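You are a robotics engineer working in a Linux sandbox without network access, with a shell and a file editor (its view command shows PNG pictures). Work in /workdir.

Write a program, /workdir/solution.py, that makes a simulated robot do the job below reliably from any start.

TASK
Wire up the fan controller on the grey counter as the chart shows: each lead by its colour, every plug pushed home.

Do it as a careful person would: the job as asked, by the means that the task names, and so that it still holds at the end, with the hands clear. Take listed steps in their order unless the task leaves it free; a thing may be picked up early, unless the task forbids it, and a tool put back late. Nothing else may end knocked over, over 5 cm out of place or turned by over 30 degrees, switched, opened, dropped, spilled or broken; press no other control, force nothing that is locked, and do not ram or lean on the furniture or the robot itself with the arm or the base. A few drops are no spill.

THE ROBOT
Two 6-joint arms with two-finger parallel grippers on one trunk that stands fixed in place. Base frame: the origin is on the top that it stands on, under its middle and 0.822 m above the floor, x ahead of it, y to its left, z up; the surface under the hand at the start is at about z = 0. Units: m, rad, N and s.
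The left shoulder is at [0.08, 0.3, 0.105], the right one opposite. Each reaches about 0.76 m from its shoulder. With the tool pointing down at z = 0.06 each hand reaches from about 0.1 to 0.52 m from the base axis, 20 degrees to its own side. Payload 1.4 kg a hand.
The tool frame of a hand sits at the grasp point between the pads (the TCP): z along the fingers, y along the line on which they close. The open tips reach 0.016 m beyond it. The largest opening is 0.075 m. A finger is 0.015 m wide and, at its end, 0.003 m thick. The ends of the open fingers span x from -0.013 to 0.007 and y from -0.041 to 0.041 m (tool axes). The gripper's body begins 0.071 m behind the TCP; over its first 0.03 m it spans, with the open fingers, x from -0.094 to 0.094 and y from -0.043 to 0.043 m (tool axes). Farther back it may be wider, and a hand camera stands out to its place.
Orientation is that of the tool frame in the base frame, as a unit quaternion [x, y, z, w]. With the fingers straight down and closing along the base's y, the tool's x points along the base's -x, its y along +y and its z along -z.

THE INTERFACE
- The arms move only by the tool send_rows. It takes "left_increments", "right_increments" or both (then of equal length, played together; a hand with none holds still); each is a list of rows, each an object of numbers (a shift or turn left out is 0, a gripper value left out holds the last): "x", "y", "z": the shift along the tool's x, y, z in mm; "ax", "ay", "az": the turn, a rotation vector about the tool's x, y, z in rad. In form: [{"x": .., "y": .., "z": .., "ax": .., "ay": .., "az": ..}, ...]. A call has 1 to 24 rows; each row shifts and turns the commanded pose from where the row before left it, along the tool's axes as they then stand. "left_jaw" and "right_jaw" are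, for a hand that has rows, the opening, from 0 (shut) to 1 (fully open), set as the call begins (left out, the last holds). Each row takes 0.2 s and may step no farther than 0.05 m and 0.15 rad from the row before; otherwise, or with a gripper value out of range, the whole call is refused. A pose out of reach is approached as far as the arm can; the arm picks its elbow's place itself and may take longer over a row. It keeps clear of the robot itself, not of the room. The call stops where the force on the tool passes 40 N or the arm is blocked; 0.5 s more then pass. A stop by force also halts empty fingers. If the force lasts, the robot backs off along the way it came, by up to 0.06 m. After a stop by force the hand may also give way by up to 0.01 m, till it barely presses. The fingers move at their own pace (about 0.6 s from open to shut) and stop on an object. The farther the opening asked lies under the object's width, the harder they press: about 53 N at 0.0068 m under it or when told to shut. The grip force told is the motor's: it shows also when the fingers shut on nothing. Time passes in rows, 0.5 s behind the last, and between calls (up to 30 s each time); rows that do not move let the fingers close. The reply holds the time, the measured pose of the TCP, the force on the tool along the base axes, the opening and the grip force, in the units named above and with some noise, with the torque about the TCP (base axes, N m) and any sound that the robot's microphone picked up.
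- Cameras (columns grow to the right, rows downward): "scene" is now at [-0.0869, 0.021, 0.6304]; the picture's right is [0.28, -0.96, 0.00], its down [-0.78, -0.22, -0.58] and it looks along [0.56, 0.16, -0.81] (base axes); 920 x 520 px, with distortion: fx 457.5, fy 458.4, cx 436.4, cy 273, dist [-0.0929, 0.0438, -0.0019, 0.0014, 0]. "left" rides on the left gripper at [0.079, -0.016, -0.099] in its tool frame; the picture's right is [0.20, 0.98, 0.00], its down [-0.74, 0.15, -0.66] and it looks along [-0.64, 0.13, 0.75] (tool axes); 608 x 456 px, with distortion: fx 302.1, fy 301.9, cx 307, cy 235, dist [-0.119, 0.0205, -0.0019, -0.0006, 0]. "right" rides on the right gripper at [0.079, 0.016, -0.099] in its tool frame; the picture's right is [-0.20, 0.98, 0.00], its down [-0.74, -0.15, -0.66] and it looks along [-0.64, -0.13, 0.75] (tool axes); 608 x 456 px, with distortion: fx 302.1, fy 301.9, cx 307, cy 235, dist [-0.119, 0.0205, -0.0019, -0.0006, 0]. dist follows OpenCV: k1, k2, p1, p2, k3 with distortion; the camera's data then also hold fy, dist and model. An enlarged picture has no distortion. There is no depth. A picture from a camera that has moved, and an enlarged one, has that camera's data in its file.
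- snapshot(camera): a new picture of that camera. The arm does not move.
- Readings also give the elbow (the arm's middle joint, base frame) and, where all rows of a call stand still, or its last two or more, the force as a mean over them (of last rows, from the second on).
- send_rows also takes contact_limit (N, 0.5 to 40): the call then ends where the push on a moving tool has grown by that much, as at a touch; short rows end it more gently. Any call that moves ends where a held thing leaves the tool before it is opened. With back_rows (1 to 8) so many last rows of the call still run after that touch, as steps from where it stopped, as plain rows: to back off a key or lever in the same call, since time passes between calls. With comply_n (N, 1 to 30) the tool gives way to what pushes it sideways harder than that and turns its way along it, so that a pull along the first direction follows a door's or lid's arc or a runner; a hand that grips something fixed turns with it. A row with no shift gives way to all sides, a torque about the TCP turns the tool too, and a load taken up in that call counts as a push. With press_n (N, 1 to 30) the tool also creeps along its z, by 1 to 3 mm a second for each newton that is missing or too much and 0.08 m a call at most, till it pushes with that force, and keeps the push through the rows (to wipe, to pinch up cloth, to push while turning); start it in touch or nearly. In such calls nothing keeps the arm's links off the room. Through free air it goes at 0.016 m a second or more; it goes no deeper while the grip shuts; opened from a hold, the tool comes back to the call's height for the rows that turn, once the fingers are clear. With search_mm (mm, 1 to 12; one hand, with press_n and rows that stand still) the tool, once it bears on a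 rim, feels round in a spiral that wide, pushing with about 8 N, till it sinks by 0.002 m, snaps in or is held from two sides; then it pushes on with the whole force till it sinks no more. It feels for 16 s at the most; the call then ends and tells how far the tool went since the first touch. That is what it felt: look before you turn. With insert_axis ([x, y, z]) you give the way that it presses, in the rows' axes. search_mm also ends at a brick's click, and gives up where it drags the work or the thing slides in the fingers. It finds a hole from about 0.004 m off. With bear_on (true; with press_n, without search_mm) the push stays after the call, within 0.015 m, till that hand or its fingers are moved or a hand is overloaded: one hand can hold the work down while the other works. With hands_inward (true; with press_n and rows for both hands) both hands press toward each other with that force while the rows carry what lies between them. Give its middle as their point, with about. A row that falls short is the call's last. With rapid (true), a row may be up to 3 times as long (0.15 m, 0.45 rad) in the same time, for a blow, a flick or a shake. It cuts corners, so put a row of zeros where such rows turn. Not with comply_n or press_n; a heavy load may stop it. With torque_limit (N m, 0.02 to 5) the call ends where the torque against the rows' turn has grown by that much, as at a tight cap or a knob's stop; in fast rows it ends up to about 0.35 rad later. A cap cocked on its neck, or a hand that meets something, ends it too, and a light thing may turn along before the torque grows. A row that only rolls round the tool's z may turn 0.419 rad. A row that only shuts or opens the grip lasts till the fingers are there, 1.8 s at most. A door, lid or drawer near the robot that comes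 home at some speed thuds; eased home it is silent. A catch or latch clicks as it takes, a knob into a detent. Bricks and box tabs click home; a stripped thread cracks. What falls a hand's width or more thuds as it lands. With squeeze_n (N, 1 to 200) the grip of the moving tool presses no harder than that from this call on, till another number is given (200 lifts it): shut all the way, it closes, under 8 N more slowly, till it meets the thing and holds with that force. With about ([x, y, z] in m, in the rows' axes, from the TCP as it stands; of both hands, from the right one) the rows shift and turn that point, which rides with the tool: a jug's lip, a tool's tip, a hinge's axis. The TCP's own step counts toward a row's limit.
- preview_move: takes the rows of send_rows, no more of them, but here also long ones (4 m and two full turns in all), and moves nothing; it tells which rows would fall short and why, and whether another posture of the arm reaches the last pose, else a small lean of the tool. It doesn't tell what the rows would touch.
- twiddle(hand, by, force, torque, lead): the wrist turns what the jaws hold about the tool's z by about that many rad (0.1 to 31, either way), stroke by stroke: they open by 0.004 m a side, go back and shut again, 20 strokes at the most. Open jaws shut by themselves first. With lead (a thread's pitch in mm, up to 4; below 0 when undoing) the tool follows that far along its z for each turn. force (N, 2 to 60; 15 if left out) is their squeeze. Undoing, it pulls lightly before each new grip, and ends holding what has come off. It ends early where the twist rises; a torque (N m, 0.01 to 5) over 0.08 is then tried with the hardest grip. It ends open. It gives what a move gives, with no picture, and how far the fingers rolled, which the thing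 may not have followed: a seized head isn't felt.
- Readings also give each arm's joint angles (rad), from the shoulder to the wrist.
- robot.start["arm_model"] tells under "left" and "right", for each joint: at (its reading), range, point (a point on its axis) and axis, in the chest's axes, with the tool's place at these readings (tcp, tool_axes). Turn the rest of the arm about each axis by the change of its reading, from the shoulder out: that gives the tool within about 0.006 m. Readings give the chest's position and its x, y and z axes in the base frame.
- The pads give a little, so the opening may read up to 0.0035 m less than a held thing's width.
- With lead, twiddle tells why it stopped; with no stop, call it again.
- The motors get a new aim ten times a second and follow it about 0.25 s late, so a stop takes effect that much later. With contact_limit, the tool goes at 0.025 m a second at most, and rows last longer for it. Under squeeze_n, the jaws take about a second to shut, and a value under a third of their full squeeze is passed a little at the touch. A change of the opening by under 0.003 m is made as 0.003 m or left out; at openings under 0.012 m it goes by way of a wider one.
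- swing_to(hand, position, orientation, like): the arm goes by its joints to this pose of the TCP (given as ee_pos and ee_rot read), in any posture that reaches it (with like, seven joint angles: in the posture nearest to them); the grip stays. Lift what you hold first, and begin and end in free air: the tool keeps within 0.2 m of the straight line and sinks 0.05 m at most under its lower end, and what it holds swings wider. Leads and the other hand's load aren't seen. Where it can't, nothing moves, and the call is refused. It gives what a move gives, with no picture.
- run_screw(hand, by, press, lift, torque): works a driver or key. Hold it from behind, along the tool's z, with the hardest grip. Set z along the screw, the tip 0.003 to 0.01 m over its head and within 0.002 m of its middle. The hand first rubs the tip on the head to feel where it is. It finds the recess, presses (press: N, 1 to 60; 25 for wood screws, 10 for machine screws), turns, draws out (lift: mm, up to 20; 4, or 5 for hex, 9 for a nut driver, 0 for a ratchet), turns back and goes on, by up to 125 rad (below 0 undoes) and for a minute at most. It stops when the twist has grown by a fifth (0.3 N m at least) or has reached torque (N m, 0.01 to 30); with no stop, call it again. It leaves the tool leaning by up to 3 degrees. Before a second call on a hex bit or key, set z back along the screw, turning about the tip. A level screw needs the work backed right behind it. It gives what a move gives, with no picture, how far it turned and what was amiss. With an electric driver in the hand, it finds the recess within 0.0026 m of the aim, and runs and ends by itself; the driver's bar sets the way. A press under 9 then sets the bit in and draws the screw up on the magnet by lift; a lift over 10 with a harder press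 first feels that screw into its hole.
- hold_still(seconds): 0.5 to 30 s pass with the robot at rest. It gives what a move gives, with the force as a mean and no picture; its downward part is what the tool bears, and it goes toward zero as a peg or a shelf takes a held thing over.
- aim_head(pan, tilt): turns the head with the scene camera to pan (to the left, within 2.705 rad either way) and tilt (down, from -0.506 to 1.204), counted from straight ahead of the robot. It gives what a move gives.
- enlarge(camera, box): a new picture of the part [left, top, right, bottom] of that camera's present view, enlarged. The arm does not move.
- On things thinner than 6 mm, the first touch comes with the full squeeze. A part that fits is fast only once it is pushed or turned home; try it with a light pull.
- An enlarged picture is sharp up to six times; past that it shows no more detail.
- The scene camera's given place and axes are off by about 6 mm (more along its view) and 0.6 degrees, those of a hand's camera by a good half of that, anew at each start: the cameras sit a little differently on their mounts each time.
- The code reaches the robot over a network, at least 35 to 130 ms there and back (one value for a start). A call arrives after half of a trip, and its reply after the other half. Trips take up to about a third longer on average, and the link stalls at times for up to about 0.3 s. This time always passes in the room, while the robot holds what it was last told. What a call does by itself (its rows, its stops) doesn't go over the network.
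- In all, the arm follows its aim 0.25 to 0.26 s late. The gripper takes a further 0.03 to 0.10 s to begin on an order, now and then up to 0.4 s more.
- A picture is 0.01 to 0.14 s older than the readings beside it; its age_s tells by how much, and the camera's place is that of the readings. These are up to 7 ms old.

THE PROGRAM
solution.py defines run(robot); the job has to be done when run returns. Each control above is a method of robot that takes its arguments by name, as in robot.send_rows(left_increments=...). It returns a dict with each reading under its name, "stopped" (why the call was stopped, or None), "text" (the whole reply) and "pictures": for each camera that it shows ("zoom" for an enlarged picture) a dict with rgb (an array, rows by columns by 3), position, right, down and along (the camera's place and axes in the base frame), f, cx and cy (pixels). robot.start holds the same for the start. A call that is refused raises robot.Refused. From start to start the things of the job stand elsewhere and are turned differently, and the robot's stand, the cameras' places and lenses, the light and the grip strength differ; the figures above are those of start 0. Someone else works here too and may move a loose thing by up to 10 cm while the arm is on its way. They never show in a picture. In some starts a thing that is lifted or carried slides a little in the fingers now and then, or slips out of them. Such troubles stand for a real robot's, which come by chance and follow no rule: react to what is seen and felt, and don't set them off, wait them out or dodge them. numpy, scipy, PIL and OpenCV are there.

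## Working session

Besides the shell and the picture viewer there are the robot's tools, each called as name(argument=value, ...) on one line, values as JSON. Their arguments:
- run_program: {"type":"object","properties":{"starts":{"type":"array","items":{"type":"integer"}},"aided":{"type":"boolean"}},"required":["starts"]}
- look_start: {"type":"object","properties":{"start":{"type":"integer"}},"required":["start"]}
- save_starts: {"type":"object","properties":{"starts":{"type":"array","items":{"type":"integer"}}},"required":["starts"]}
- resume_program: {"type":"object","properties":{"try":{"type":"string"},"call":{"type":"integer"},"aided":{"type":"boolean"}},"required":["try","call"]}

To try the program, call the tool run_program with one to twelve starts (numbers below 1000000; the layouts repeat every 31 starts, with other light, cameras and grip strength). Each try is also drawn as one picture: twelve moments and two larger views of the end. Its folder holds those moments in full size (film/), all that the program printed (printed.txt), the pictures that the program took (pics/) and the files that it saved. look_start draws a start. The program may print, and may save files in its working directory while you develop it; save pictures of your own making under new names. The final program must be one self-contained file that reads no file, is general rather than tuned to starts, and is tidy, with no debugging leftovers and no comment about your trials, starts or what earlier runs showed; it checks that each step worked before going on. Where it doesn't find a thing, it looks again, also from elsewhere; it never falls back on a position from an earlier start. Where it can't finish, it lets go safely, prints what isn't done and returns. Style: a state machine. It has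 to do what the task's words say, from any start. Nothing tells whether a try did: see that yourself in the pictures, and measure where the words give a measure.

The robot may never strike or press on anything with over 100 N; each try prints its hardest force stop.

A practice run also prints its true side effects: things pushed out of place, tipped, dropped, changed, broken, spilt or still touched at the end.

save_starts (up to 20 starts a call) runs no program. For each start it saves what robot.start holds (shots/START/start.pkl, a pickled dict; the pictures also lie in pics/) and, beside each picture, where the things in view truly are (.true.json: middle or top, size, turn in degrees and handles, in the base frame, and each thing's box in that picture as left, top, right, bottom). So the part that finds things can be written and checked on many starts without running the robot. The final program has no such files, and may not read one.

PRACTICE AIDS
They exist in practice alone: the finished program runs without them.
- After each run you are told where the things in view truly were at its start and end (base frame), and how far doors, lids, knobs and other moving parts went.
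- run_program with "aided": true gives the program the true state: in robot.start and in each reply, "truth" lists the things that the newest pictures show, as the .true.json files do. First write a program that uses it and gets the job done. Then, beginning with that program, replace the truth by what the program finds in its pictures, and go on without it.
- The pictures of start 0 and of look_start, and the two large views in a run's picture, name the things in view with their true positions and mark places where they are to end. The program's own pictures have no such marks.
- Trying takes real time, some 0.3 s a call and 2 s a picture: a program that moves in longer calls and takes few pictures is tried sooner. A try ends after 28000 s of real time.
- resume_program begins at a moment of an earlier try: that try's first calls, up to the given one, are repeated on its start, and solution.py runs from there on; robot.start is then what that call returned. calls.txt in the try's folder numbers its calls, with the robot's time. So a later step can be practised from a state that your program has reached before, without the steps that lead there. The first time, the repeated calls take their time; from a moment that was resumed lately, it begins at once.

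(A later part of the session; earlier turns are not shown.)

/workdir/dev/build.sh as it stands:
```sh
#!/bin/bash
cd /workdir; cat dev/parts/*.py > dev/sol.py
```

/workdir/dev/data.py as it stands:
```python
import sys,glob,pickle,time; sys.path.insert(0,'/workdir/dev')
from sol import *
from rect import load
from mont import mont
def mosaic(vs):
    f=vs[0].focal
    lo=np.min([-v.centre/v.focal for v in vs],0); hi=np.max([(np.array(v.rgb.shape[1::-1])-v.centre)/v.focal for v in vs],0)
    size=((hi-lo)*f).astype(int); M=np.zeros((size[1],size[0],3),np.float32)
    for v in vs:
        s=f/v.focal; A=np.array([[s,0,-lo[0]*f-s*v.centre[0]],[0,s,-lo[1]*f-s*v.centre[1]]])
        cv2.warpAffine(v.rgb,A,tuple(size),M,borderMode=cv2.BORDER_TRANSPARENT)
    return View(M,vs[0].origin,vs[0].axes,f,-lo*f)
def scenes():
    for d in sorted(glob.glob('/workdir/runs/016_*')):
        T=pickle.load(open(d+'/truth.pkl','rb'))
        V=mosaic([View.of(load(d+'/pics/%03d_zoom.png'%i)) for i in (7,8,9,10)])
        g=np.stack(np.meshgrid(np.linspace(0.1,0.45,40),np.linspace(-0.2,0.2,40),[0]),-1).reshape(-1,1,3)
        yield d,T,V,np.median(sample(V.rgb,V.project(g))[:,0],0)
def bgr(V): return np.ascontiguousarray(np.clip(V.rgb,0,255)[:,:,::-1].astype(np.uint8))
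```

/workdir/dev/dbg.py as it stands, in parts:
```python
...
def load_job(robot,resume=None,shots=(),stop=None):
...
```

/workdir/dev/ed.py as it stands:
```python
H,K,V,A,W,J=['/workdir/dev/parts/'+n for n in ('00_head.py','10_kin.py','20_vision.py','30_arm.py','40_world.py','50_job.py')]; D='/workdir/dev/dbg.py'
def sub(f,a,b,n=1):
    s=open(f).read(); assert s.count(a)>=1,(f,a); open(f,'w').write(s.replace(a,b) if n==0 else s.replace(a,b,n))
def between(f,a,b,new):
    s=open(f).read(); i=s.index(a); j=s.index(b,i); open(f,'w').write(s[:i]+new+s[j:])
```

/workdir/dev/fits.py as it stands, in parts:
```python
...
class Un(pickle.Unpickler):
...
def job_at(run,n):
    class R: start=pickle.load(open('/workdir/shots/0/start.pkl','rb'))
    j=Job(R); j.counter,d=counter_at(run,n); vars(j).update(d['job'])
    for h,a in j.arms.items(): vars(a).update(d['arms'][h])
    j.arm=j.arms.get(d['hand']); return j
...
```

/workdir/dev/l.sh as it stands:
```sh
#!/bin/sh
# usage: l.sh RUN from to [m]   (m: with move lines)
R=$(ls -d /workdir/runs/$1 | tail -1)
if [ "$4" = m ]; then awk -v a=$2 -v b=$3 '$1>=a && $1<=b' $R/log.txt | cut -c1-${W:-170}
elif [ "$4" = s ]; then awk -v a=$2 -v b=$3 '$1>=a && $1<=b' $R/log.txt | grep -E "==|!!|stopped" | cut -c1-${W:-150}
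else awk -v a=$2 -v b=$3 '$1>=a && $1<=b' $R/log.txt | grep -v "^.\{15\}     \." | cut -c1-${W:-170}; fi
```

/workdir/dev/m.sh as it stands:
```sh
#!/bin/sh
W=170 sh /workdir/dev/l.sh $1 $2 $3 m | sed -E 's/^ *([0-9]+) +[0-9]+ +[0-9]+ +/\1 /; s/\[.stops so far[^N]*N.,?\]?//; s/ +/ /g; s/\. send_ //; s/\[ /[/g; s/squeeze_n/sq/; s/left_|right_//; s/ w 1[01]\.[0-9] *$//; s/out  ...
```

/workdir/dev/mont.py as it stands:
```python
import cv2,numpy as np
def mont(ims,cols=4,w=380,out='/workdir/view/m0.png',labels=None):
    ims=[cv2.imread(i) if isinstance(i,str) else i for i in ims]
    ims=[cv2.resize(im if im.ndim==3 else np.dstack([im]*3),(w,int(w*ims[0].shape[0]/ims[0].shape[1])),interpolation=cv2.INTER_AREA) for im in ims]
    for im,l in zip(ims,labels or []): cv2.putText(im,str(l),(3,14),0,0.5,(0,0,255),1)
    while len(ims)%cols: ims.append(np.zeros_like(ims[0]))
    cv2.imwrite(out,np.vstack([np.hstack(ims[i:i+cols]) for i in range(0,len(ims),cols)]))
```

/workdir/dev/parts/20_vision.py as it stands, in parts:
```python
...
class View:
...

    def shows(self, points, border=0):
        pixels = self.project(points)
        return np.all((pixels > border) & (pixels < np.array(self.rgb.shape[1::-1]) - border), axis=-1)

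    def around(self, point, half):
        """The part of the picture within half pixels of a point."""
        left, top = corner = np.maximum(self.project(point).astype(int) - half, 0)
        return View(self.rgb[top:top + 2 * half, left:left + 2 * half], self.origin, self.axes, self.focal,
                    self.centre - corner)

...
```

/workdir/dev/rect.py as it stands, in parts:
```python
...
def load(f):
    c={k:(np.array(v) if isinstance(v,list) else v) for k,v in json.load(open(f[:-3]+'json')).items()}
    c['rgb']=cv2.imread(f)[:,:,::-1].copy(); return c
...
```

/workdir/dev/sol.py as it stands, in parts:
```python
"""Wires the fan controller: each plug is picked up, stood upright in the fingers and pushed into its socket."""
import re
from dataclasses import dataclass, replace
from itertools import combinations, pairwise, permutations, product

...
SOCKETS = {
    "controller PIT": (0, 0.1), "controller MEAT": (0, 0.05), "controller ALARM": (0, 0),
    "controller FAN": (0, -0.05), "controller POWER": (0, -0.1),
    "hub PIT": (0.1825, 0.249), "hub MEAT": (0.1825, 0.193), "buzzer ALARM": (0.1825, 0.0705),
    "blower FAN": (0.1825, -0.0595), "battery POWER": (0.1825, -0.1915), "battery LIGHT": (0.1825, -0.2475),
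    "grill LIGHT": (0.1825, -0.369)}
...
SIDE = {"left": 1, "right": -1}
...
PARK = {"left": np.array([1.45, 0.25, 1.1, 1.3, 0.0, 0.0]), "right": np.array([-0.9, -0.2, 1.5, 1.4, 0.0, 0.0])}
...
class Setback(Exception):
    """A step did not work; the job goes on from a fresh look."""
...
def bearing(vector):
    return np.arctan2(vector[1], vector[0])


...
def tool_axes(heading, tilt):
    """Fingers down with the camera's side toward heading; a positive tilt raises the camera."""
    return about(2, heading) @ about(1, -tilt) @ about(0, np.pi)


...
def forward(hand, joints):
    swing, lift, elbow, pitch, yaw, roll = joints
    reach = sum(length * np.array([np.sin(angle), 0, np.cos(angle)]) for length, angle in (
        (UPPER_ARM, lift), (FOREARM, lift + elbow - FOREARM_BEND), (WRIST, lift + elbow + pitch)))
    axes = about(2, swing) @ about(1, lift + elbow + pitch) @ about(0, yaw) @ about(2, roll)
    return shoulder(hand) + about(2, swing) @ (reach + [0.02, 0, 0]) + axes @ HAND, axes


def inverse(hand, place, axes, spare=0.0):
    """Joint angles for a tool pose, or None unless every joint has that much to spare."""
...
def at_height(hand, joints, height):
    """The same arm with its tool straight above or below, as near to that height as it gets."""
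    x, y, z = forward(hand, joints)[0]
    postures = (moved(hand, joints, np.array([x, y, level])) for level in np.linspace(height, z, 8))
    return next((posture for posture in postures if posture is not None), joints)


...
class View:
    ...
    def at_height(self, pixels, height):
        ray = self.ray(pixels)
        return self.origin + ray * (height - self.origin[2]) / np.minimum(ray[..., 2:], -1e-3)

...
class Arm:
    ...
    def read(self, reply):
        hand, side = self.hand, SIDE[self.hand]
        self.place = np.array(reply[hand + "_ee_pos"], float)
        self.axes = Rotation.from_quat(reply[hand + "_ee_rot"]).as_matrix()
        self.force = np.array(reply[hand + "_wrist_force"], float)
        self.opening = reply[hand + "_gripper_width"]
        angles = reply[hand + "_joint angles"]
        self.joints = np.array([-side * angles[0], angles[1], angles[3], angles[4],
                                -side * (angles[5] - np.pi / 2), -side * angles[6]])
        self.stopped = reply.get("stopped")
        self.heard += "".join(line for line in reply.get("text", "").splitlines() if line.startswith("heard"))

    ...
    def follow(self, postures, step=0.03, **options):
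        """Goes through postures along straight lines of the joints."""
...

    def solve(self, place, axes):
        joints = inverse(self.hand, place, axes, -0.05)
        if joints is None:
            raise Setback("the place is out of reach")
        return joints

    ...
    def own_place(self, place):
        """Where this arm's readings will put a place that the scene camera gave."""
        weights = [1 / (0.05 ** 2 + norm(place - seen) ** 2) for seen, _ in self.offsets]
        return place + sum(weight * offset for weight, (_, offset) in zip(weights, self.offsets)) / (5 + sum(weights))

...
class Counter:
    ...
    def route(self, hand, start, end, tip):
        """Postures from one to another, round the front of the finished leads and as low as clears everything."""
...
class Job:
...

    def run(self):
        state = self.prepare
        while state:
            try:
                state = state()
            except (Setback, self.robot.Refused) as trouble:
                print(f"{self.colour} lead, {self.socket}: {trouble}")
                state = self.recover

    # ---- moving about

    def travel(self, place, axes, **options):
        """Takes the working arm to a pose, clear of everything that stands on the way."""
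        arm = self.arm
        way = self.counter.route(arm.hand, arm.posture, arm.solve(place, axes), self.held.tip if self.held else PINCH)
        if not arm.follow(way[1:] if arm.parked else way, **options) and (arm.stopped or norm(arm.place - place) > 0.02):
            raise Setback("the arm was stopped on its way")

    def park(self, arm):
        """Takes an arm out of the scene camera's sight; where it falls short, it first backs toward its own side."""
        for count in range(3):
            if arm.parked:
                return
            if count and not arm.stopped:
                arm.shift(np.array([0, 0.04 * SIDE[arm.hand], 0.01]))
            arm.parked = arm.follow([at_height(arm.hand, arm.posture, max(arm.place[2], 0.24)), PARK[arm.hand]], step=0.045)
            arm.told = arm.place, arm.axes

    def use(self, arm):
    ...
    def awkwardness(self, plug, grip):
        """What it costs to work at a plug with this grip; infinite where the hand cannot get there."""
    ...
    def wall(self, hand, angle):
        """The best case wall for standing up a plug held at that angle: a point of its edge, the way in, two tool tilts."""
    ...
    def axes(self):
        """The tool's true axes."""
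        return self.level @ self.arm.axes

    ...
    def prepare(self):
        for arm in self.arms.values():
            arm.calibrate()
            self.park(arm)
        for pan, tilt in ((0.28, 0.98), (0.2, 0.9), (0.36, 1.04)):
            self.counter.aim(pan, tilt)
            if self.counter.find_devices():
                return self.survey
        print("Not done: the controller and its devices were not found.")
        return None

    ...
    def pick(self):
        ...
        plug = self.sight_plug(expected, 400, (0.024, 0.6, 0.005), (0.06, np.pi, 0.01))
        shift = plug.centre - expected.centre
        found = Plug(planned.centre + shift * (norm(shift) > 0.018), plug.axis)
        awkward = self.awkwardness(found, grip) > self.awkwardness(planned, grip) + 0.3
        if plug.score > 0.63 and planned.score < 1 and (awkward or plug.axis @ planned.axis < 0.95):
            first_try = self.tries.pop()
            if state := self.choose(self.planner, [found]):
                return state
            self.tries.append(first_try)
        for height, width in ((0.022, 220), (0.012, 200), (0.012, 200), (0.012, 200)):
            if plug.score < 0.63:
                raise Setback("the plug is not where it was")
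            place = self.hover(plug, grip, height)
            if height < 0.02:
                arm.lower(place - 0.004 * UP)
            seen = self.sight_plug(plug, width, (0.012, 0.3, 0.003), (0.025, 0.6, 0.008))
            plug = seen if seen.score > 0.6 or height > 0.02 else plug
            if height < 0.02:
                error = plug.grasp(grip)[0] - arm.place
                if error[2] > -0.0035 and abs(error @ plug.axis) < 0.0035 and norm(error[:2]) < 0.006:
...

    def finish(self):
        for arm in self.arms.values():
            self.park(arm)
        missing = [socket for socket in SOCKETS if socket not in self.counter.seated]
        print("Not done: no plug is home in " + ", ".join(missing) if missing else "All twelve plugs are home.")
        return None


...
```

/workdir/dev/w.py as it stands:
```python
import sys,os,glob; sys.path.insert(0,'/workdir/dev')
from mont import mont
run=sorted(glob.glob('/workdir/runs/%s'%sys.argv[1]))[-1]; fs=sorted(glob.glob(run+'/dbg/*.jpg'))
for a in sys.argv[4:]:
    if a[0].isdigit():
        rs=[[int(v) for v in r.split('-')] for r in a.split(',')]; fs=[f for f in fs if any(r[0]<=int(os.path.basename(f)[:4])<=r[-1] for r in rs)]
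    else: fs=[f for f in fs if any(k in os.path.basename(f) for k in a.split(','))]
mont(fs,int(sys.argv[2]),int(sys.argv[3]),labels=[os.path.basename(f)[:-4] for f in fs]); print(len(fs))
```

```bash
cd /workdir && sh dev/m.sh 069_start205 1188 1235 | cut -c1-130; echo ...; sh dev/m.sh 069_start205 1372 1386 | cut -c1-230
```

```text
1188 r 7 p [475.8 -201.9 94.9] F [2.9 -0.4 1.4]
1189 r 1 p [475.8 -202.1 92.1] F [2. 0.4 0.2]
1190 r 1 p [475.2 -202.3 87.2] F [2.3 0. 0.4]
1191 r 1 p [474.7 -202.8 82.7] F [1.6 0.4 -0.1]
1192 r 1 p [474.8 -202.4 79.1] F [1.6 0.2 0.4]
1193 r 1 p [473.2 -203.2 75.4] F [1.9 -0.6 0.4]
1194 r 1 p [473.4 -203.8 71.1] F [1.9 0.6 0.6]
1195 r 1 p [472.8 -203.5 66.9] F [1.3 0.7 0.2]
1196 r 1 p [474. -202.9 64.7] F [1.5 0.8 0.4]
1197 r 2 p [476.1 -202.8 75.2] F [-1.2 0.5 -0.9]
1198 held 1.07 [21.7 -8.2 0.1] [59.4 -0.1 26.4]
1199 r 8 p [502.9 -164.9 100.2] F [-0.1 -0.2 -0.3]
1200 r 6 p [497.9 -165.7 70.6] F [2.4 0.7 0.4]
1200 == swing orange grill LIGHT right
1201 r 3 p [499.3 -171.6 72. ] F [2. -0.1 0.6]
1202 r 3 p [499. -178.8 74.7] F [1.1 0.1 -0.9]
1203 r 3 p [499. -186. 76.2] F [2.5 1.4 0.2]
1204 r 3 p [499.1 -189.9 76. ] F [0.6 1.4 -0.1]
1205 r 3 p [498.9 -192.7 75.6] F [3.2 3.1 1.1]
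1206 r 2 p [498. -190.9 75.6] F [3.4 0.6 0.5]
1207 r 4 {'sq': 6, 'jaw': 0.0} p [497.8 -190.6 75.5] F [1.4 0. 0.3]
1208 r 3 p [500.1 -197.3 82.3] F [-2.3 -1.5 -1.2]
1208 lead [5.8 -8.2]
1209 r 2 p [499.4 -194.1 82.3] F [-0.7 -1.4 0.1]
1209 lead [6.4 -8.1]
1210 r 2 p [498. -195.5 85.2] F [-2.7 -1.3 0. ]
1210 lead [6. -8.8]
1211 r 2 p [498.9 -195.6 84.3] F [-2.1 -1.2 -0.6]
1211 lead [5.9 -7.5]
1212 r 2 p [498.6 -196.6 85.8] F [-1. 1.2 0. ]
1212 lead [5. -7.2]
1213 r 4 {'sq': 200, 'jaw': 0.0} p [498.7 -196.9 86. ] F [-2.5 -0.1 -0.5]
1214 r 1 p [499.2 -185.1 86.3] F [-1.8 -1.2 -0.4]
1215 r 4 p [500.5 -186.1 116.5] F [-0.3 0.4 -0.7]
1216 held 0.98 [22.2 -7.6 -0.2] [56. 0.5 20.5]
1216 == stand orange grill LIGHT right
1217 r 8 p [522.9 -193.2 130.6] F [-3.4 -0.4 -2.4]
1218 r 6 p [474.1 -202.2 96.5] F [3.3 0.8 0.6]
1219 r 1 p [475.8 -201.7 94.4] F [1.2 -0.3 0. ]
1220 r 1 p [474.2 -202.1 89.5] F [3.3 1.4 -0.3]
1221 r 1 p [475.2 -201.6 86.6] F [1.2 0.5 0.6]
1222 r 1 p [474.9 -201.4 84.4] F [1.4 -0.1 0.9]
1223 r 1 p [474.8 -202.2 80.2] F [1.9 0.6 0.2]
1224 r 1 p [474.9 -201.8 76.1] F [1.2 -0.3 0.5]
1225 r 1 p [474.9 -201.9 72.5] F [1.5 0.2 0.9]
1226 r 1 p [474.9 -201.3 68.4] F [2.2 1.4 1. ]
1227 r 2 p [476. -201.3 77.2] F [0.3 0.6 -1.3]
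1228 held 1.12 [22.1 -8.2 -0.3] [56.5 0.4 26.5]
1229 r 8 p [502. -164. 100.] F [-2.1 -0.9 0.4]
1230 r 6 p [497.7 -164.9 73.3] F [2.5 0.5 0.2]
1230 == swing orange grill LIGHT right
1231 r 3 p [499.2 -171. 74.4] F [1.9 0.7 -1.2]
1232 r 3 p [499.2 -177.4 74.6] F [1.9 1.1 0.3]
1233 r 3 p [500.4 -185. 75.4] F [3.4 0.6 0.2]
1234 r 3 p [500.2 -188. 75.9] F [3. 1.2 0.4]
1235 r 2 p [499.8 -185.3 77.2] F [0.3 -1. -0.9]
...
1372 r 4 {'sq': 200, 'jaw': 0.0} p [497.6 -195.2 83.6] F [1.1 0.1 0.4]
1373 r 1 p [498.5 -182.7 85. ] F [-2.9 -0.9 -0.7]
1374 r 4 p [502.2 -180.9 115.6] F [-1.2 -0.1 -1.5]
1375 held 1.00 [21.6 -7.4 -0.3] [55.7 -0.1 -9.3]
1375 == stand orange grill LIGHT right
1376 r 8 p [534. -197.3 130.7] F [-3.3 -0.4 -1.9] w 10.1 ['right hand : row 8 (row 8: joint 4 at 
1376 !! Setback the arm was stopped on its way
1376 == recover orange grill LIGHT right
1377 r 4 {'sq': 200, 'jaw': 0.0} p [534.3 -197. 130.8] F [-3.9 -0.3 -2.3]
1378 r 9 p [535.3 -196.8 150.5] F [-2.6 -0.5 -2.8] w 10.1 ['right hand : row 6 (row 6: joint 4 at 
1378 == lay_down orange grill LIGHT right
1379 r 19 p [537. -196.4 188. ] F [-1.4 0.3 -2.2] w 10.1 ['right hand : row 2 (row 2: joint 4 at
1379 !! Setback the arm was stopped on its way
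1379 == recover orange grill LIGHT right
1380 r 4 {'sq': 200, 'jaw': 0.267} p [534.7 -196.8 186.9] F [1.4 0.8 1. ] w 19.9 ['heard: thud']
1381 r 5 p [529.6 -197.8 223.2] F [0.7 0.1 -0.2] w 19.9 
1381 == survey orange grill LIGHT right
1382 r 21 p [367.2 -452.7 270. ] F [0.8 -1.2 0.6] w 19.9 ['right hand : row 13 (row 13: joint 4 
1383 r 3 p [365.5 -458.9 270.9] F [-1.4 0.7 -1.4] w 19.9 ['right hand : row 1 (row 1: joint 4 at 
1384 r 10 p [208.3 -492.5 255.2] F [1.2 -0.3 1.5] w 19.9 
```

```bash
cd /workdir && awk '$1>=1376 && $1<=1383' runs/069_start205/log.txt | grep -o "\['right hand.*" | cut -c1-260; grep -c "out of reach\|joint . at" runs/069_*/log.txt; cat > /tmp/q51.py <<'E'
import sys; sys.path.insert(0,'/workdir/dev')
from fits import *
j=job_at('069_start205',1375); a=j.arm
print(a.joints,a.posture,a.place,a.told[0]); fx=j.wall(a.hand,j.held.angle); print(fx)
edge,inward,tilt,_=fx; axes=tool_axes(bearing(inward),-tilt); spot=a.own_place(edge)+0.014*inward
print(spot,a.own_place(edge)-edge)
way=j.counter.route(a.hand,a.posture,a.solve(spot+0.035*UP-axes@j.held.tip,axes),j.held.tip)
for w in way: print(w,forward(a.hand,w)[0]*1000)
E
python /tmp/q51.py; python dev/w.py 069_start205 4 440 1186-1262 held,after
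```

```text
['right hand out of reach, approached as far as the arm can: row 8 (row 8: joint 4 at its end (1 is at the shoulder); short by 0.005 m and 0.0 rad)']
['right hand out of reach, approached as far as the arm can: row 6 (row 6: joint 4 at its end (1 is at the shoulder); short by 0.006 m and 0.0 rad)']
['right hand out of reach, approached as far as the arm can: row 2 (row 2: joint 4 at its end (1 is at the shoulder); short by 0.014 m and 0.017 rad)']
['right hand out of reach, approached as far as the arm can: row 13 (row 13: joint 4 at its end (1 is at the shoulder); short by 0.012 m and 0.07 rad)']
['right hand out of reach, approached as far as the arm can: row 1 (row 1: joint 4 at its end (1 is at the shoulder); short by 0.008 m and 0.0 rad)']
runs/069_start187/log.txt:0
runs/069_start193/log.txt:0
runs/069_start195/log.txt:1
runs/069_start198/log.txt:0
runs/069_start201/log.txt:1
runs/069_start202/log.txt:0
runs/069_start205/log.txt:8
runs/069_start207/log.txt:0
runs/069_start210/log.txt:0
runs/069_start214/log.txt:0
runs/069_start215/log.txt:1
runs/069_start216/log.txt:0
[ 0.31  0.73  0.85  1.44 -0.13 -1.25] [ 0.31  0.69  0.94  1.43 -0.12 -1.25] [ 0.5  -0.18  0.12] [ 0.49 -0.18  0.11]
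(array([ 0.5 , -0.2 ,  0.04]), array([-0.01, -1.  ,  0.  ]), np.float64(0.38434609527920616), np.float64(0.38434609527920616))
[ 0.5  -0.21  0.05] [0.   0.   0.01]
[ 0.31  0.69  0.94  1.43 -0.12 -1.25] [ 486.92 -184.45  109.23]
[ 0.29  0.7   0.93  1.44 -0.16 -1.27] [ 489.08 -186.78  109.23]
[ 0.27  0.7   0.91  1.45 -0.2  -1.29] [ 491.26 -189.13  109.23]
[ 0.25  0.71  0.9   1.45 -0.25 -1.31] [ 493.46 -191.5   109.23]
[ 0.22  0.72  0.9   1.46 -0.29 -1.33] [ 495.7  -193.91  109.23]
[ 0.2   0.72  0.89  1.46 -0.33 -1.35] [ 497.97 -196.38  109.23]
[ 0.18  0.72  0.89  1.46 -0.38 -1.37] [ 500.27 -198.92  109.23]
[ 0.18  0.74  0.81  1.52 -0.38 -1.37] [ 500.27 -198.92  121.18]
6
```

View /workdir/view/m0.png

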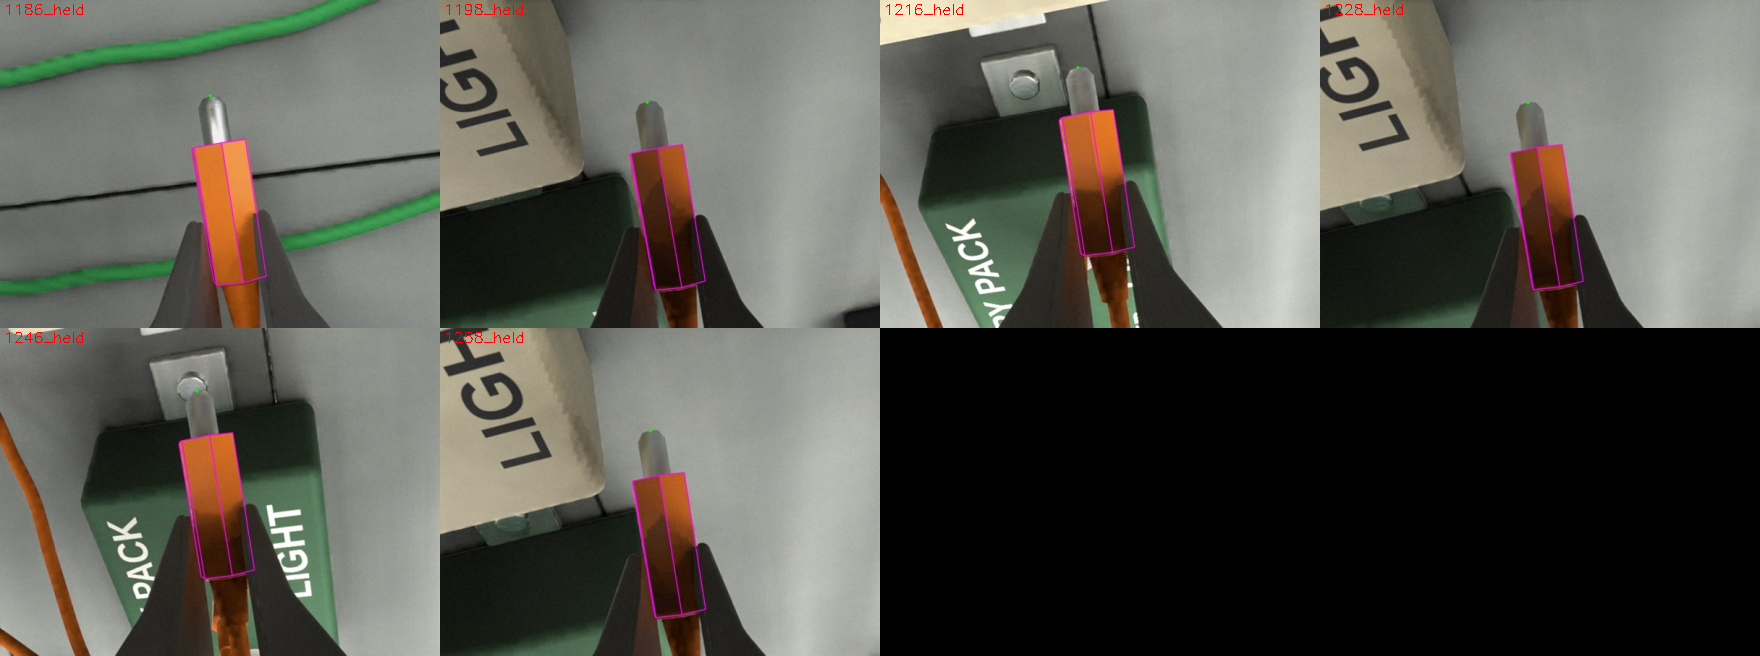

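```bash
cd /workdir; grep -n "out of reach" runs/069_start205/log.txt | cut -c1-250 | head -3; sh dev/m.sh 069_start205 1166 1188 | cut -c1-120
```

```text
613: 498  709  769      . send_ l 18 {'left_jaw': 0.267} p [ 215.6 -128.7  109.9] F [-1.4  1.6 -1.2] w 19.7 ['left hand out of reach, approached as far as the arm can: row 17 (row 17: joint 4 at its end (1 is at the shoulder); short by 0.008 m and 0.
619: 501  713  770      . send_ l 24  p [ 216.6 -134.2  220.7] F [ 0.1  0.3 -1.8] w 19.7 ['left hand out of reach, approached as far as the arm can: row 3 (row 3: joint 4 at its end (1 is at the shoulder); short by 0.022 m and 0.052 rad)']
1700:1310 1732 1680 !! Setback the place is out of reach
1166 r 9 {'contact_limit': 5} p [470.6 -126.6 145. ] F [0.4 -1.3 -1.1] w 19.9 
1167 == survey orange battery LIGHT right
1168 r 17 p [215.5 -502.3 249.5] F [0.3 -1.4 0.5] w 19.9 
1172 plugs orange [(0.89, [218, -142, 6], -176, 0)]
1172 == pick orange grill LIGHT right at [218. -142. 6.] cost 0.83 tilt 23 roll 0 flip 0 
1173 r 23 {'jaw': 0.267} p [249.6 -130.1 80.2] F [-0.1 -0.5 0.6] w 19.9 
1174 seen (0.9, [219, -138, 8], -177, 0) rise 1 moved [5. -1.6 -1.9]
1175 r 7 {'contact_limit': 15, 'jaw': 0.267} p [230.7 -136.9 41.4] F [-0.6 -0.5 0.8] w 19.9 
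1176 seen (1.0, [216, -139, 4], -177, 0) rise 0 moved [-3.5 -1.4 -3.6]
1177 r 3 {'contact_limit': 15, 'jaw': 0.267} p [228.7 -138. 31.8] F [-0.2 -1.1 0.7] w 19.9 
1178 r 1 p [227.7 -137.6 28. ] F [1. -0.7 1.1] w 19.9 
1179 r 1 p [227. -138.3 24.7] F [-0.5 0.6 1. ] w 19.9 
1180 r 1 p [227.6 -137.9 20.8] F [0.3 -0.1 0.8] w 19.9 
1181 r 1 p [228. -137.7 17.8] F [-0.1 0.3 1.4] w 19.9 
1182 r 1 p [227. -138. 15.3] F [1.3 0. 3.7] w 19.9 
1183 seen (1.07, [214, -140, 0], -177, 0) rise -2 moved [-1.4 -1.4 -3.6]
1184 r 4 {'sq': 200, 'jaw': 0.0} p [225.8 -137.1 15.3] F [2.3 0.4 4.3]
1185 r 5 p [230.7 -136.1 48.7] F [-0.1 0.2 -0.8]
1186 held 1.08 [21.7 -8. -0.3] [60.2 0.9 23.4]
1186 == stand orange grill LIGHT right
1187 r 22 p [523.6 -194.6 133.2] F [-2.6 0.7 -0.9]
1188 r 7 p [475.8 -201.9 94.9] F [2.9 -0.4 1.4]
```

```bash
cd /workdir && cat > /tmp/q52.py <<'E'
import sys; sys.path.insert(0,'/workdir/dev')
from fits import *
import os,collections
S=collections.defaultdict(list)
for r in sorted(glob.glob('/workdir/runs/%s_*'%sys.argv[1])):
    ns=sorted(int(f[:-4]) for f in os.listdir(r+'/st') if f[0]!='v')
    for n in ns:
        d=Un(open(f'{r}/st/{n}.pkl','rb')).load()
        if not d['hand'] or d['state'] not in('aim','lay_down'): continue
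        a=d['arms'][d['hand']]; p,R=a['told']
        S[d['state'],d['hand']].append([*(a['place']-p)*1000,*np.degrees(Rotation.from_matrix(a['axes']@R.T).as_rotvec()),int(r[-3:]),n,a['place'][0]])
for k,v in S.items():
    v=np.array(v); print(k,len(v),'mean',v[:,:6].mean(0),'sd',v[:,:6].std(0),'|p| pct',np.percentile(norm(v[:,:3],axis=1),[50,90,99]))
    if k[0]=='aim': print(v[np.argsort(-norm(v[:,:3],axis=1))[:60:12]])
E
python /tmp/q52.py 069; grep -l "arm.told = arm.place" dev/parts_0*/50_job.py | head -3; ls -d dev/parts_*
```

```text
('lay_down', 'right') 63 mean [ 0.21 -0.76 -4.9  -0.09 -0.19  0.16] sd [10.8   4.22  5.78  0.81  0.58  1.02] |p| pct [12.44 20.36 22.91]
('aim', 'right') 45 mean [-2.16 -1.63 -1.77 -0.39  0.44 -0.39] sd [7.72 5.59 5.35 0.68 0.56 0.83] |p| pct [ 9.98 16.37 18.37]
[[ -6.21  -4.29 -16.79  -1.37   1.55   0.2  195.   990.     0.5 ]
 [-10.56  -5.9   -6.27  -1.28   0.47   0.07 205.   193.     0.31]
 [ -9.39   0.48   2.    -0.7    0.32   1.25 193.   801.     0.5 ]
 [  1.85   0.45   7.06   0.64   0.16  -0.9  198.   950.     0.51]]
('aim', 'left') 162 mean [-1.68  1.5  -1.21  0.24  0.15 -0.39] sd [6.78 4.98 4.64 0.45 0.62 0.74] |p| pct [ 8.65 14.31 20.43]
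[[ 10.7   16.8   -6.82   0.61   0.47   1.17 198.   494.     0.52]
 [-13.56  -0.13  -7.42   0.42   1.42  -1.16 187.   337.     0.32]
 [ -9.47  -8.88  -2.71  -0.3   -0.11  -1.14 215.   989.     0.51]
 [-10.77  -4.1   -1.26  -0.25   0.81  -1.07 215.   812.     0.5 ]
 [ -8.69  -5.95   0.36  -0.08  -0.07  -1.2  215.   866.     0.51]]
('lay_down', 'left') 56 mean [-0.38  2.   -4.92  0.3  -0.   -0.12] sd [8.59 4.4  5.74 0.6  0.69 0.88] |p| pct [11.64 17.63 19.87]
dev/parts_051/50_job.py
dev/parts_053/50_job.py
dev/parts_058/50_job.py
dev/parts_043
dev/parts_051
dev/parts_053
dev/parts_058
dev/parts_064
dev/parts_066
dev/parts_067
dev/parts_069
dev/parts_H
```

```bash
cd /workdir && cat > solution.py <<'E'
import sys; sys.path.insert(0,'/workdir/dev')
import dbg
from sol import *
def run(robot):
    job=dbg.load_job(robot); out=open('exp.txt','w')
    def rep(tag,a):
        print('%-10s'%tag,a.hand[0],np.round((a.place-a.told[0])*1000,1),np.round(np.degrees(Rotation.from_matrix(a.axes@a.told[1].T).as_rotvec()),1),file=out,flush=True)
    def visit(tag,a):
        s=SIDE[a.hand]
        for p,h,t in (((0.25,0.05*s,0.1),-s*1.9,0.3),((0.47,0.2*s,0.16),-s*1.6,-0.3)):
            j=a.solve(np.array(p),tool_axes(h,t))
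            a.follow([at_height(a.hand,j,0.2),j],rest=2); rep(tag,a)
    def park(tag,a):
        a.follow([at_height(a.hand,a.posture,0.24),PARK[a.hand]],step=0.045); rep(tag+' park',a)
    for a in job.arms.values(): park('first',a)
    for k in range(2):
        for a in job.arms.values():
            visit('plain',a); park('plain',a); job.robot.snapshot(camera='scene')
    for k in range(2):
        for a in job.arms.values():
            a.told=a.place,a.axes
            visit('resync',a); park('resync',a)
    for k in range(2):
        for a in job.arms.values():
            p,R=forward(a.hand,PARK[a.hand])
            r=job.robot.swing_to(hand=a.hand,position=p.tolist(),orientation=Rotation.from_matrix(R).as_quat().tolist())
            print(r['text'][:0],r['time'],file=out); a.read(r); a.told=p,R; rep('swung',a)
            visit('swing',a); park('swing',a)
E
```

```text
(no output)
```

run_program(starts=[205])

```text
start 205: the program crashed; ended at 16 s after 4 calls; force stops 0; side effects: none; picture: runs/070_start205/film.png
truly, at the start (base frame, m): yellow lead middle [0.416, 0.456, 0.002]; yellow plug middle [0.399, 0.324, 0.006], turned -178.0 degrees; yellow plug middle [0.443, 0.325, 0.006], turned 2.0 degrees; green lead middle [0.198, -0.171, 0.002]; green plug middle [0.134, -0.054, 0.006], turned -161.0 degrees; green plug middle [0.175, -0.039, 0.006], turned 19.0 degrees; white lead middle [0.446, -0.173, 0.002]; white plug middle [0.395, -0.053, 0.006], turned -161.0 degrees; white plug middle [0.436, -0.039, 0.006], turned 20.0 degrees; blue lead middle [0.286, 0.491, 0.002]; blue plug middle [0.219, 0.378, 0.006], turned 159.0 degrees; blue plug middle [0.26, 0.363, 0.006], turned 159.0 degrees; red lead middle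 [0.254, 0.104, 0.002]; red plug middle [0.227, -0.024, 0.006], turned 178.0 degrees; red plug middle [0.271, -0.026, 0.006], turned 143.0 degrees; orange lead middle [0.292, -0.255, 0.002]
truly, at the end (base frame, m): yellow lead middle [0.416, 0.456, 0.002]; yellow plug middle [0.399, 0.324, 0.006], turned -178.0 degrees; yellow plug middle [0.443, 0.325, 0.006], turned 2.0 degrees; green lead middle [0.198, -0.171, 0.002]; green plug middle [0.134, -0.054, 0.006], turned -161.0 degrees; green plug middle [0.175, -0.039, 0.006], turned 19.0 degrees; white lead middle [0.446, -0.173, 0.002]; white plug middle [0.395, -0.053, 0.006], turned -161.0 degrees; white plug middle [0.436, -0.039, 0.006], turned 20.0 degrees; blue lead middle [0.286, 0.491, 0.002]; blue plug middle [0.219, 0.378, 0.006], turned 159.0 degrees; blue plug middle [0.26, 0.363, 0.006], turned 159.0 degrees; red lead middle [0.254, 0.104, 0.002]; red plug middle [0.227, -0.024, 0.006], turned 178.0 degrees; red plug middle [0.271, -0.026, 0.006], turned 143.0 degrees; orange lead middle [0.292, -0.255, 0.002]
Traceback (most recent call last):
  File "solution.py", line 18, in run
    visit('plain',a); park('plain',a); job.robot.snapshot(camera='scene')
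    ~~~~~^^^^^^^^^^^
  File "solution.py", line 11, in visit
    j=a.solve(np.array(p),tool_axes(h,t))
  File "/workdir/dev/sol.py", line 815, in solve
    raise Setback("the place is out of reach")
sol.Setback: the place is out of reach
```

```bash
cd /workdir && cat runs/070_start205/exp.txt; grep swing runs/070_start205/log.txt | cut -c1-250
```

```text
first park l [ 1.7 -3.2 -0.3] [-0.9 -0.2 -0.6]
first park r [-0.9  2.6 -2.3] [0.6 0.4 0.6]
plain      l [ 1.2  1.4 -0.6] [ 0.4 -0.2 -0.3]
```

```bash
cd /workdir && sed -i 's/((0.47,0.2\*s,0.16),-s\*1.6,-0.3)/((0.45,0.2*s,0.14),-s*2.9,-0.4)/' solution.py && python - <<'E'
import sys; sys.path.insert(0,'/workdir/dev')
from sol import *
for h,s in SIDE.items(): print(inverse(h,np.array([0.45,0.2*s,0.14]),tool_axes(-s*2.9,-0.4)), inverse(h,np.array([0.42,0.2*s,0.14]),tool_axes(-s*1.6,0)))
E
sed -i 's/((0.45,0.2\*s,0.14),-s\*2.9,-0.4)/((0.42,0.2*s,0.14),-s*1.6,0)/' solution.py
```

```text
[-0.28089978  0.32813969  1.38526026  1.0769977  -0.19558044 -0.48768407] [-1.53829334e-01  3.68269417e-01  1.32877834e+00  1.44454490e+00
  1.52227646e-17 -1.69542199e+00]
[0.28089978 0.32813969 1.38526026 1.0769977  0.19558044 0.48768407] [1.53829334e-01 3.68269417e-01 1.32877834e+00 1.44454490e+00
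 1.52227646e-17 1.69542199e+00]
```

run_program(starts=[205])

```text
start 205: the program ran to its end; ended at 182 s after 52 calls; force stops 0; side effects: none; picture: runs/071_start205/film.png
truly, at the start (base frame, m): yellow lead middle [0.416, 0.456, 0.002]; yellow plug middle [0.399, 0.324, 0.006], turned -178.0 degrees; yellow plug middle [0.443, 0.325, 0.006], turned 2.0 degrees; green lead middle [0.198, -0.171, 0.002]; green plug middle [0.134, -0.054, 0.006], turned -161.0 degrees; green plug middle [0.175, -0.039, 0.006], turned 19.0 degrees; white lead middle [0.446, -0.173, 0.002]; white plug middle [0.395, -0.053, 0.006], turned -161.0 degrees; white plug middle [0.436, -0.039, 0.006], turned 20.0 degrees; blue lead middle [0.286, 0.491, 0.002]; blue plug middle [0.219, 0.378, 0.006], turned 159.0 degrees; blue plug middle [0.26, 0.363, 0.006], turned 159.0 degrees; red lead middle [0.254, 0.104, 0.002]; red plug middle [0.227, -0.024, 0.006], turned 178.0 degrees; red plug middle [0.271, -0.026, 0.006], turned 143.0 degrees; orange lead middle [0.292, -0.255, 0.002]
truly, at the end (base frame, m): yellow lead middle [0.416, 0.456, 0.002]; yellow plug middle [0.399, 0.324, 0.006], turned -178.0 degrees; yellow plug middle [0.443, 0.325, 0.006], turned 2.0 degrees; green lead middle [0.198, -0.171, 0.002]; green plug middle [0.134, -0.054, 0.006], turned -161.0 degrees; green plug middle [0.175, -0.039, 0.006], turned 19.0 degrees; white lead middle [0.446, -0.173, 0.002]; white plug middle [0.395, -0.053, 0.006], turned -161.0 degrees; white plug middle [0.436, -0.039, 0.006], turned 20.0 degrees; blue lead middle [0.286, 0.491, 0.002]; blue plug middle [0.219, 0.378, 0.006], turned 159.0 degrees; blue plug middle [0.26, 0.363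, 0.006], turned 159.0 degrees; red lead middle [0.254, 0.104, 0.002]; red plug middle [0.227, -0.024, 0.006], turned 178.0 degrees; red plug middle [0.271, -0.026, 0.006], turned 143.0 degrees; orange lead middle [0.292, -0.255, 0.002]
```

```bash
cd /workdir && cat runs/071_start205/exp.txt; grep swing runs/071_start205/log.txt | cut -c1-250
```

```text
first park l [ 1.7 -3.2 -0.3] [-0.9 -0.2 -0.6]
first park r [-0.9  2.6 -2.3] [0.6 0.4 0.6]
plain      l [ 1.2  1.4 -0.6] [ 0.4 -0.2 -0.3]
plain      l [-1.  -3.4  2.9] [-0.5 -0.2  0.2]
plain park l [ 1.5 -1.6  0.3] [-1.2 -0.8  0.9]
plain      r [ 0.4 -3.6 -0.5] [-0.4 -0.2  0.3]
plain      r [-1.  -0.1  1.2] [ 0.4  0.1 -0.5]
plain park r [0.4 4.2 2.1] [ 1.3 -0.5 -2.1]
plain      l [2.4 2.2 2.5] [ 0.7 -0.3  0.2]
plain      l [-1.   1.1  3.5] [-0.4 -0.1  0.2]
plain park l [ 2.3 -3.4 -1. ] [-1.  -0.8  1.1]
plain      r [-1.4 -1.7  0.6] [-0.5 -0.4  0.3]
plain      r [-0.5 -1.7  3.5] [ 0.4 -0.1 -0.7]
plain park r [ 1.8  2.8 -1.5] [ 1.2 -0.6 -2. ]
resync     l [-18.2   5.7 -12.2] [ 1.4  0.5 -1.5]
resync     l [-14.4  -0.5  -9.7] [ 0.6  0.6 -0.8]
resync park l [-0.4 -0.5  0.7] [0.3 0.1 0.1]
resync     r [-19.7  -6.2 -10. ] [-1.6  0.1  2.4]
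resync     r [-13.9   1.1  -4.3] [-0.8  0.3  1.6]
resync park r [-1.8  1.5  3.4] [-0.3  0.5 -0.4]
resync     l [-17.    5.5  -5.8] [ 1.2  0.  -1.4]
resync     l [-15.5  -3.7  -5.5] [ 0.2  0.5 -1.1]
resync park l [-6.5  2.6 -0.4] [ 0.2  0.4 -0.2]
resync     r [-19.1  -7.8  -6.5] [-1.4 -0.4  2.6]
resync     r [-15.7   3.8  -5.7] [-0.6  0.1  1.7]
resync park r [ 0.6 -2.4 -4.3] [ 0.1 -0.1 -0.1]
 122.2
swung      l [-0.3  2.3 -0.7] [ 0.2  0.2 -0.7]
swing      l [-0.2  2.   0.9] [ 0.4 -0.2 -0.1]
swing      l [-0.2  0.7  4.3] [-0.3  0.   0.4]
swing park l [ 3.1 -3.5 -0.2] [-0.9 -0.8  1. ]
 139.6
swung      r [ 0.8 -2.3  0.4] [-0.6 -0.2  0.9]
swing      r [-0.3 -0.7 -0.8] [-0.4 -0.4  0.4]
swing      r [-0.1  1.6  2.6] [ 0.5 -0.2 -0.5]
swing park r [0.2 2.8 1.3] [ 1.1 -0.1 -1.5]
 152.4
swung      l [ 0.7 -2.2 -0.4] [-0.6 -0.3  0.4]
swing      l [-0.2  1.8  0.6] [ 0.4 -0.3 -0.5]
swing      l [-0.8 -2.9  3.7] [-0.5 -0.3  0.5]
swing park l [ 3.2 -1.3  1.5] [-0.5 -0.6  0.6]
 170.0
swung      r [-0.9  1.5 -0.1] [ 0.6  0.2 -0.5]
swing      r [ 1.8 -2.   1.2] [-0.7 -0.2  0.1]
swing      r [-1.3  0.5  1.6] [ 0.2  0.1 -0.4]
swing park r [ 2.5  3.7 -0.8] [ 0.8 -0.  -0.7]
  35  122   36      . swing l 0  p [106.2 685.2 240. ] F [-0.3  1.9  1.4] w 75.0 
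  40  140   40      . swing r 0  p [ 216.4 -498.4  251.7] F [-1.1 -0.1 -0.8] w 75.0 
  44  152   43      . swing l 0  p [107.2 680.7 240.3] F [-1.1 -0.1 -0.1] w 75.0 
  49  170   48      . swing r 0  p [ 214.7 -494.6  251.2] F [0.9 0.2 0.7] w 75.0 
```

```bash
cd /workdir && python - <<'E'
import sys; sys.path.insert(0,'dev')
from ed import *
sub(H,"import re\n","import re\nfrom contextlib import suppress\n")
sub(A,'''        angles = reply[hand + "_joint angles"]
''','''        self.angles = angles = list(reply[hand + "_joint angles"])
''')
sub(A,'''    def solve(self, place, axes):''','''    def align(self, posture):
        """Goes by the joints to a posture close by, which makes the told pose exact again after any stop."""
        place, axes = forward(self.hand, posture)
        with suppress(self.robot.Refused):
            self.read(self.robot.swing_to(hand=self.hand, position=place.tolist(), like=self.angles,
                                          orientation=Rotation.from_matrix(axes).as_quat().tolist()))
            self.told = place, axes

    def solve(self, place, axes):''')
sub(J,'''            arm.parked = arm.follow([at_height(arm.hand, arm.posture, max(arm.place[2], 0.24)), PARK[arm.hand]], step=0.045)
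            arm.told = arm.place, arm.axes
''','''            if arm.follow([at_height(arm.hand, arm.posture, max(arm.place[2], 0.24)), PARK[arm.hand]], step=0.045):
                arm.align(PARK[arm.hand])
                arm.parked = True
''')
between(J,"    def run(self):","    # ---- moving about",'''    def run(self):
        state, setbacks = self.prepare, 0
        while state and setbacks < 150:
            try:
                state = state()
            except (Setback, self.robot.Refused) as trouble:
                print(f"{self.colour} lead, {self.socket}: {trouble}")
                state, setbacks = self.recover, setbacks + 1
        missing = [socket for socket in SOCKETS if socket not in self.counter.seated]
        print("Not done: no plug is home in " + ", ".join(missing) if missing else "All twelve plugs are home.")

''')
between(J,"    def finish(self):","\n\ndef run(robot)",'''    def finish(self):
        """Leaves both hands open and clear of the work."""
        for arm in self.arms.values():
            self.park(arm)
        return None
''')
sub(J,'print("Not done: the controller and its devices were not found.")','print("The controller and its devices were not found.")')
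sub(J,'''            self.tries.append(first_try)
''','''            self.tries.append(first_try)
        if norm(shift) > 0.018 and self.awkwardness(found, grip) == np.inf:
            raise Setback("the plug is not where the hand can take it")
''')
between(V,"    def shows(self","    def around(self","")
E
sh dev/build.sh; sh dev/m.sh 069_start215 800 870 | grep -v "^[0-9]* l " | cut -c1-130
```

```text
800 lead [2.1 2.1]
801 lead [6.6 0.4]
802 lead [9.8 -0.2]
803 lead [10. 0.5]
804 lead [8.5 1.1]
808 held 0.76 [22.9 -5.8 0. ] [27.6 0.1 15.6]
808 == stand white buzzer ALARM left
808 == carry white buzzer ALARM left
811 held 0.88 [22.9 -5.7 -0. ] [27.7 0.1 15.4]
811 ring 0.92 moved [-1.8 -2.8 -0.3] to_hole [8. 0.9 -27.2] plug [-1.3 -0.9]
812 held 0.97 [22.6 -5.1 -0. ] [27.5 -0.1 16.1]
812 == aim white buzzer ALARM left
814 held 0.99 [22.6 -5.1 -0. ] [27.4 -0. 15.7]
814 ring 0.75 moved [0.7 0.8 -1.3] to_hole [-0.4 1.6 -14.2] plug [-1.1 -0.2]
816 held 0.91 [22.6 -5. -0.1] [27.2 0. 15.6]
816 ring 0.60 moved [0.4 0.4 -0.2] to_hole [-1.1 0. -3.9] plug [-1.2 -0.3]
818 held 0.89 [22.6 -5.1 -0.1] [27.4 0. 15.6]
818 ring 0.57 moved [0. -0.4 0.3] to_hole [0.6 -0.3 -2. ] plug [-0.9 -0.5]
818 == enter white buzzer ALARM left
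820 held 0.88 [22.6 -5. -0. ] [27.3 -0. 15.8]
820 ring 0.61 moved [-0.7 -0.5 0.1] to_hole [0.6 -0.4 1.2] plug [-1. -0.2]
820 sunk [1.7 0.3] F 5.3 travel 3.0 
825 held 0.93 [22.4 -4.8 -0.1] [27.5 0.1 16.2]
825 ring 0.61 moved [-0.4 0.5 -1.9] to_hole [0.9 -0.5 1. ] plug [-1.3 -0.4]
825 sunk [1.7 0.3] F 13.8 travel 11.0 
825 == withdraw white buzzer ALARM left
827 held 0.90 [22.4 -4.8 -0. ] [27.7 -0. 15.9]
827 ring 0.58 moved [1.1 0.2 2. ] to_hole [0.2 -0.1 -3. ] plug [-0.9 -0.3]
827 == aim white buzzer ALARM left
829 held 0.84 [22.5 -4.8 -0.1] [27.3 0.1 15.6]
829 ring 0.58 moved [0. -0.5 -0.1] to_hole [3.5 -0.9 -4.7] plug [-0.9 -0.5]
831 held 0.95 [22.5 -4.8 -0.1] [27.3 0. 15.5]
831 ring 0.67 moved [-0. -0.1 -0.3] to_hole [-2.2 0. -5.1] plug [-1.3 -0.3]
833 held 0.93 [22.4 -4.7 -0.2] [27.2 0.3 15.5]
833 ring 0.61 moved [-0.1 -0.4 -0.3] to_hole [0.3 -0.2 -3.8] plug [-1.3 -0.7]
833 == enter white buzzer ALARM left
837 held 0.89 [22.3 -4.7 -0.1] [27.7 0. 15.8]
837 ring 0.57 moved [-1.3 0.3 0.2] to_hole [-1.7 0.3 1.6] plug [-1. -0.]
837 sunk [0.4 0.1] F 6.9 travel 8.8 
842 held 0.84 [22.3 -4.9 -0.1] [28.1 0.1 15.6]
842 ring 0.55 moved [-0. -0. -0.5] to_hole [-0.5 -0. 8.8] plug [-0.4 -0.5]
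842 sunk [8.5 0. ] F 4.8 travel 16.8 
842 == push white buzzer ALARM left
846 held 0.85 [22.4 -4.9 -0.1] [27.8 0.1 15.5]
846 ring 0.54 moved [-0.1 1.8 -1.5] to_hole [-0.7 -0. 9.5] plug [-1.1 -0.4]
846 sunk [9.2 0. ] F 12.0 travel 22.8 
850 held 0.88 [22.3 -4.9 -0.1] [28.3 0. 15.4]
850 ring 0.55 moved [-0.4 0.4 -0.9] to_hole [-0.5 -0. 11.3] plug [-0.7 -0.5]
850 sunk [11. 0.] F 17.5 travel 28.8 
854 held 0.83 [22.4 -4.9 -0.1] [28. 0.1 15.4]
854 ring 0.54 moved [-1.7 -0.3 -1.9] to_hole [-0.2 -0.1 11.5] plug [-0.8 -0.4]
854 sunk [11.5 0. ] F 20.6 travel 34.8 
858 held 0.83 [22.4 -4.9 -0.1] [28. 0.2 15.3]
858 ring 0.53 moved [-1.5 0.7 -6. ] to_hole [-0.3 -0.1 11.6] plug [-1.2 -0.6]
858 sunk [11.6 0. ] F 23.8 travel 40.8 
862 held 0.81 [22.2 -4.8 -0.1] [28.2 0.6 15.3]
862 ring 0.55 moved [-0.6 0.5 -1. ] to_hole [-1.6 0. 12.2] plug [-1.5 -0.9]
862 sunk [11.5 0.1] F 31.1 travel 46.8 
862 == withdraw white buzzer ALARM left
865 held 0.87 [21.9 -4.9 -0.1] [28.3 0.2 14.8]
865 ring 0.92 moved [4.9 -3.5 13.6] to_hole [-1.7 0.4 -15.9] plug [-0.6 -0.9]
866 held 0.90 [22.7 -5.9 0.1] [27.7 0.1 15. ]
866 == aim white buzzer ALARM left
868 held 0.88 [22.6 -5.7 0.1] [27.6 0.2 15.3]
868 ring 0.70 moved [0.1 0.9 -0.9] to_hole [1.7 0.9 -7.2] plug [-1.1 -0.3]
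870 held 0.85 [22.6 -5.7 0. ] [27.6 0.4 15.1]
870 ring 0.76 moved [0.5 0.4 -0.4] to_hole [-0.5 -0.7 -4.7] plug [-1.2 -0.4]
870 == enter white buzzer ALARM left
```

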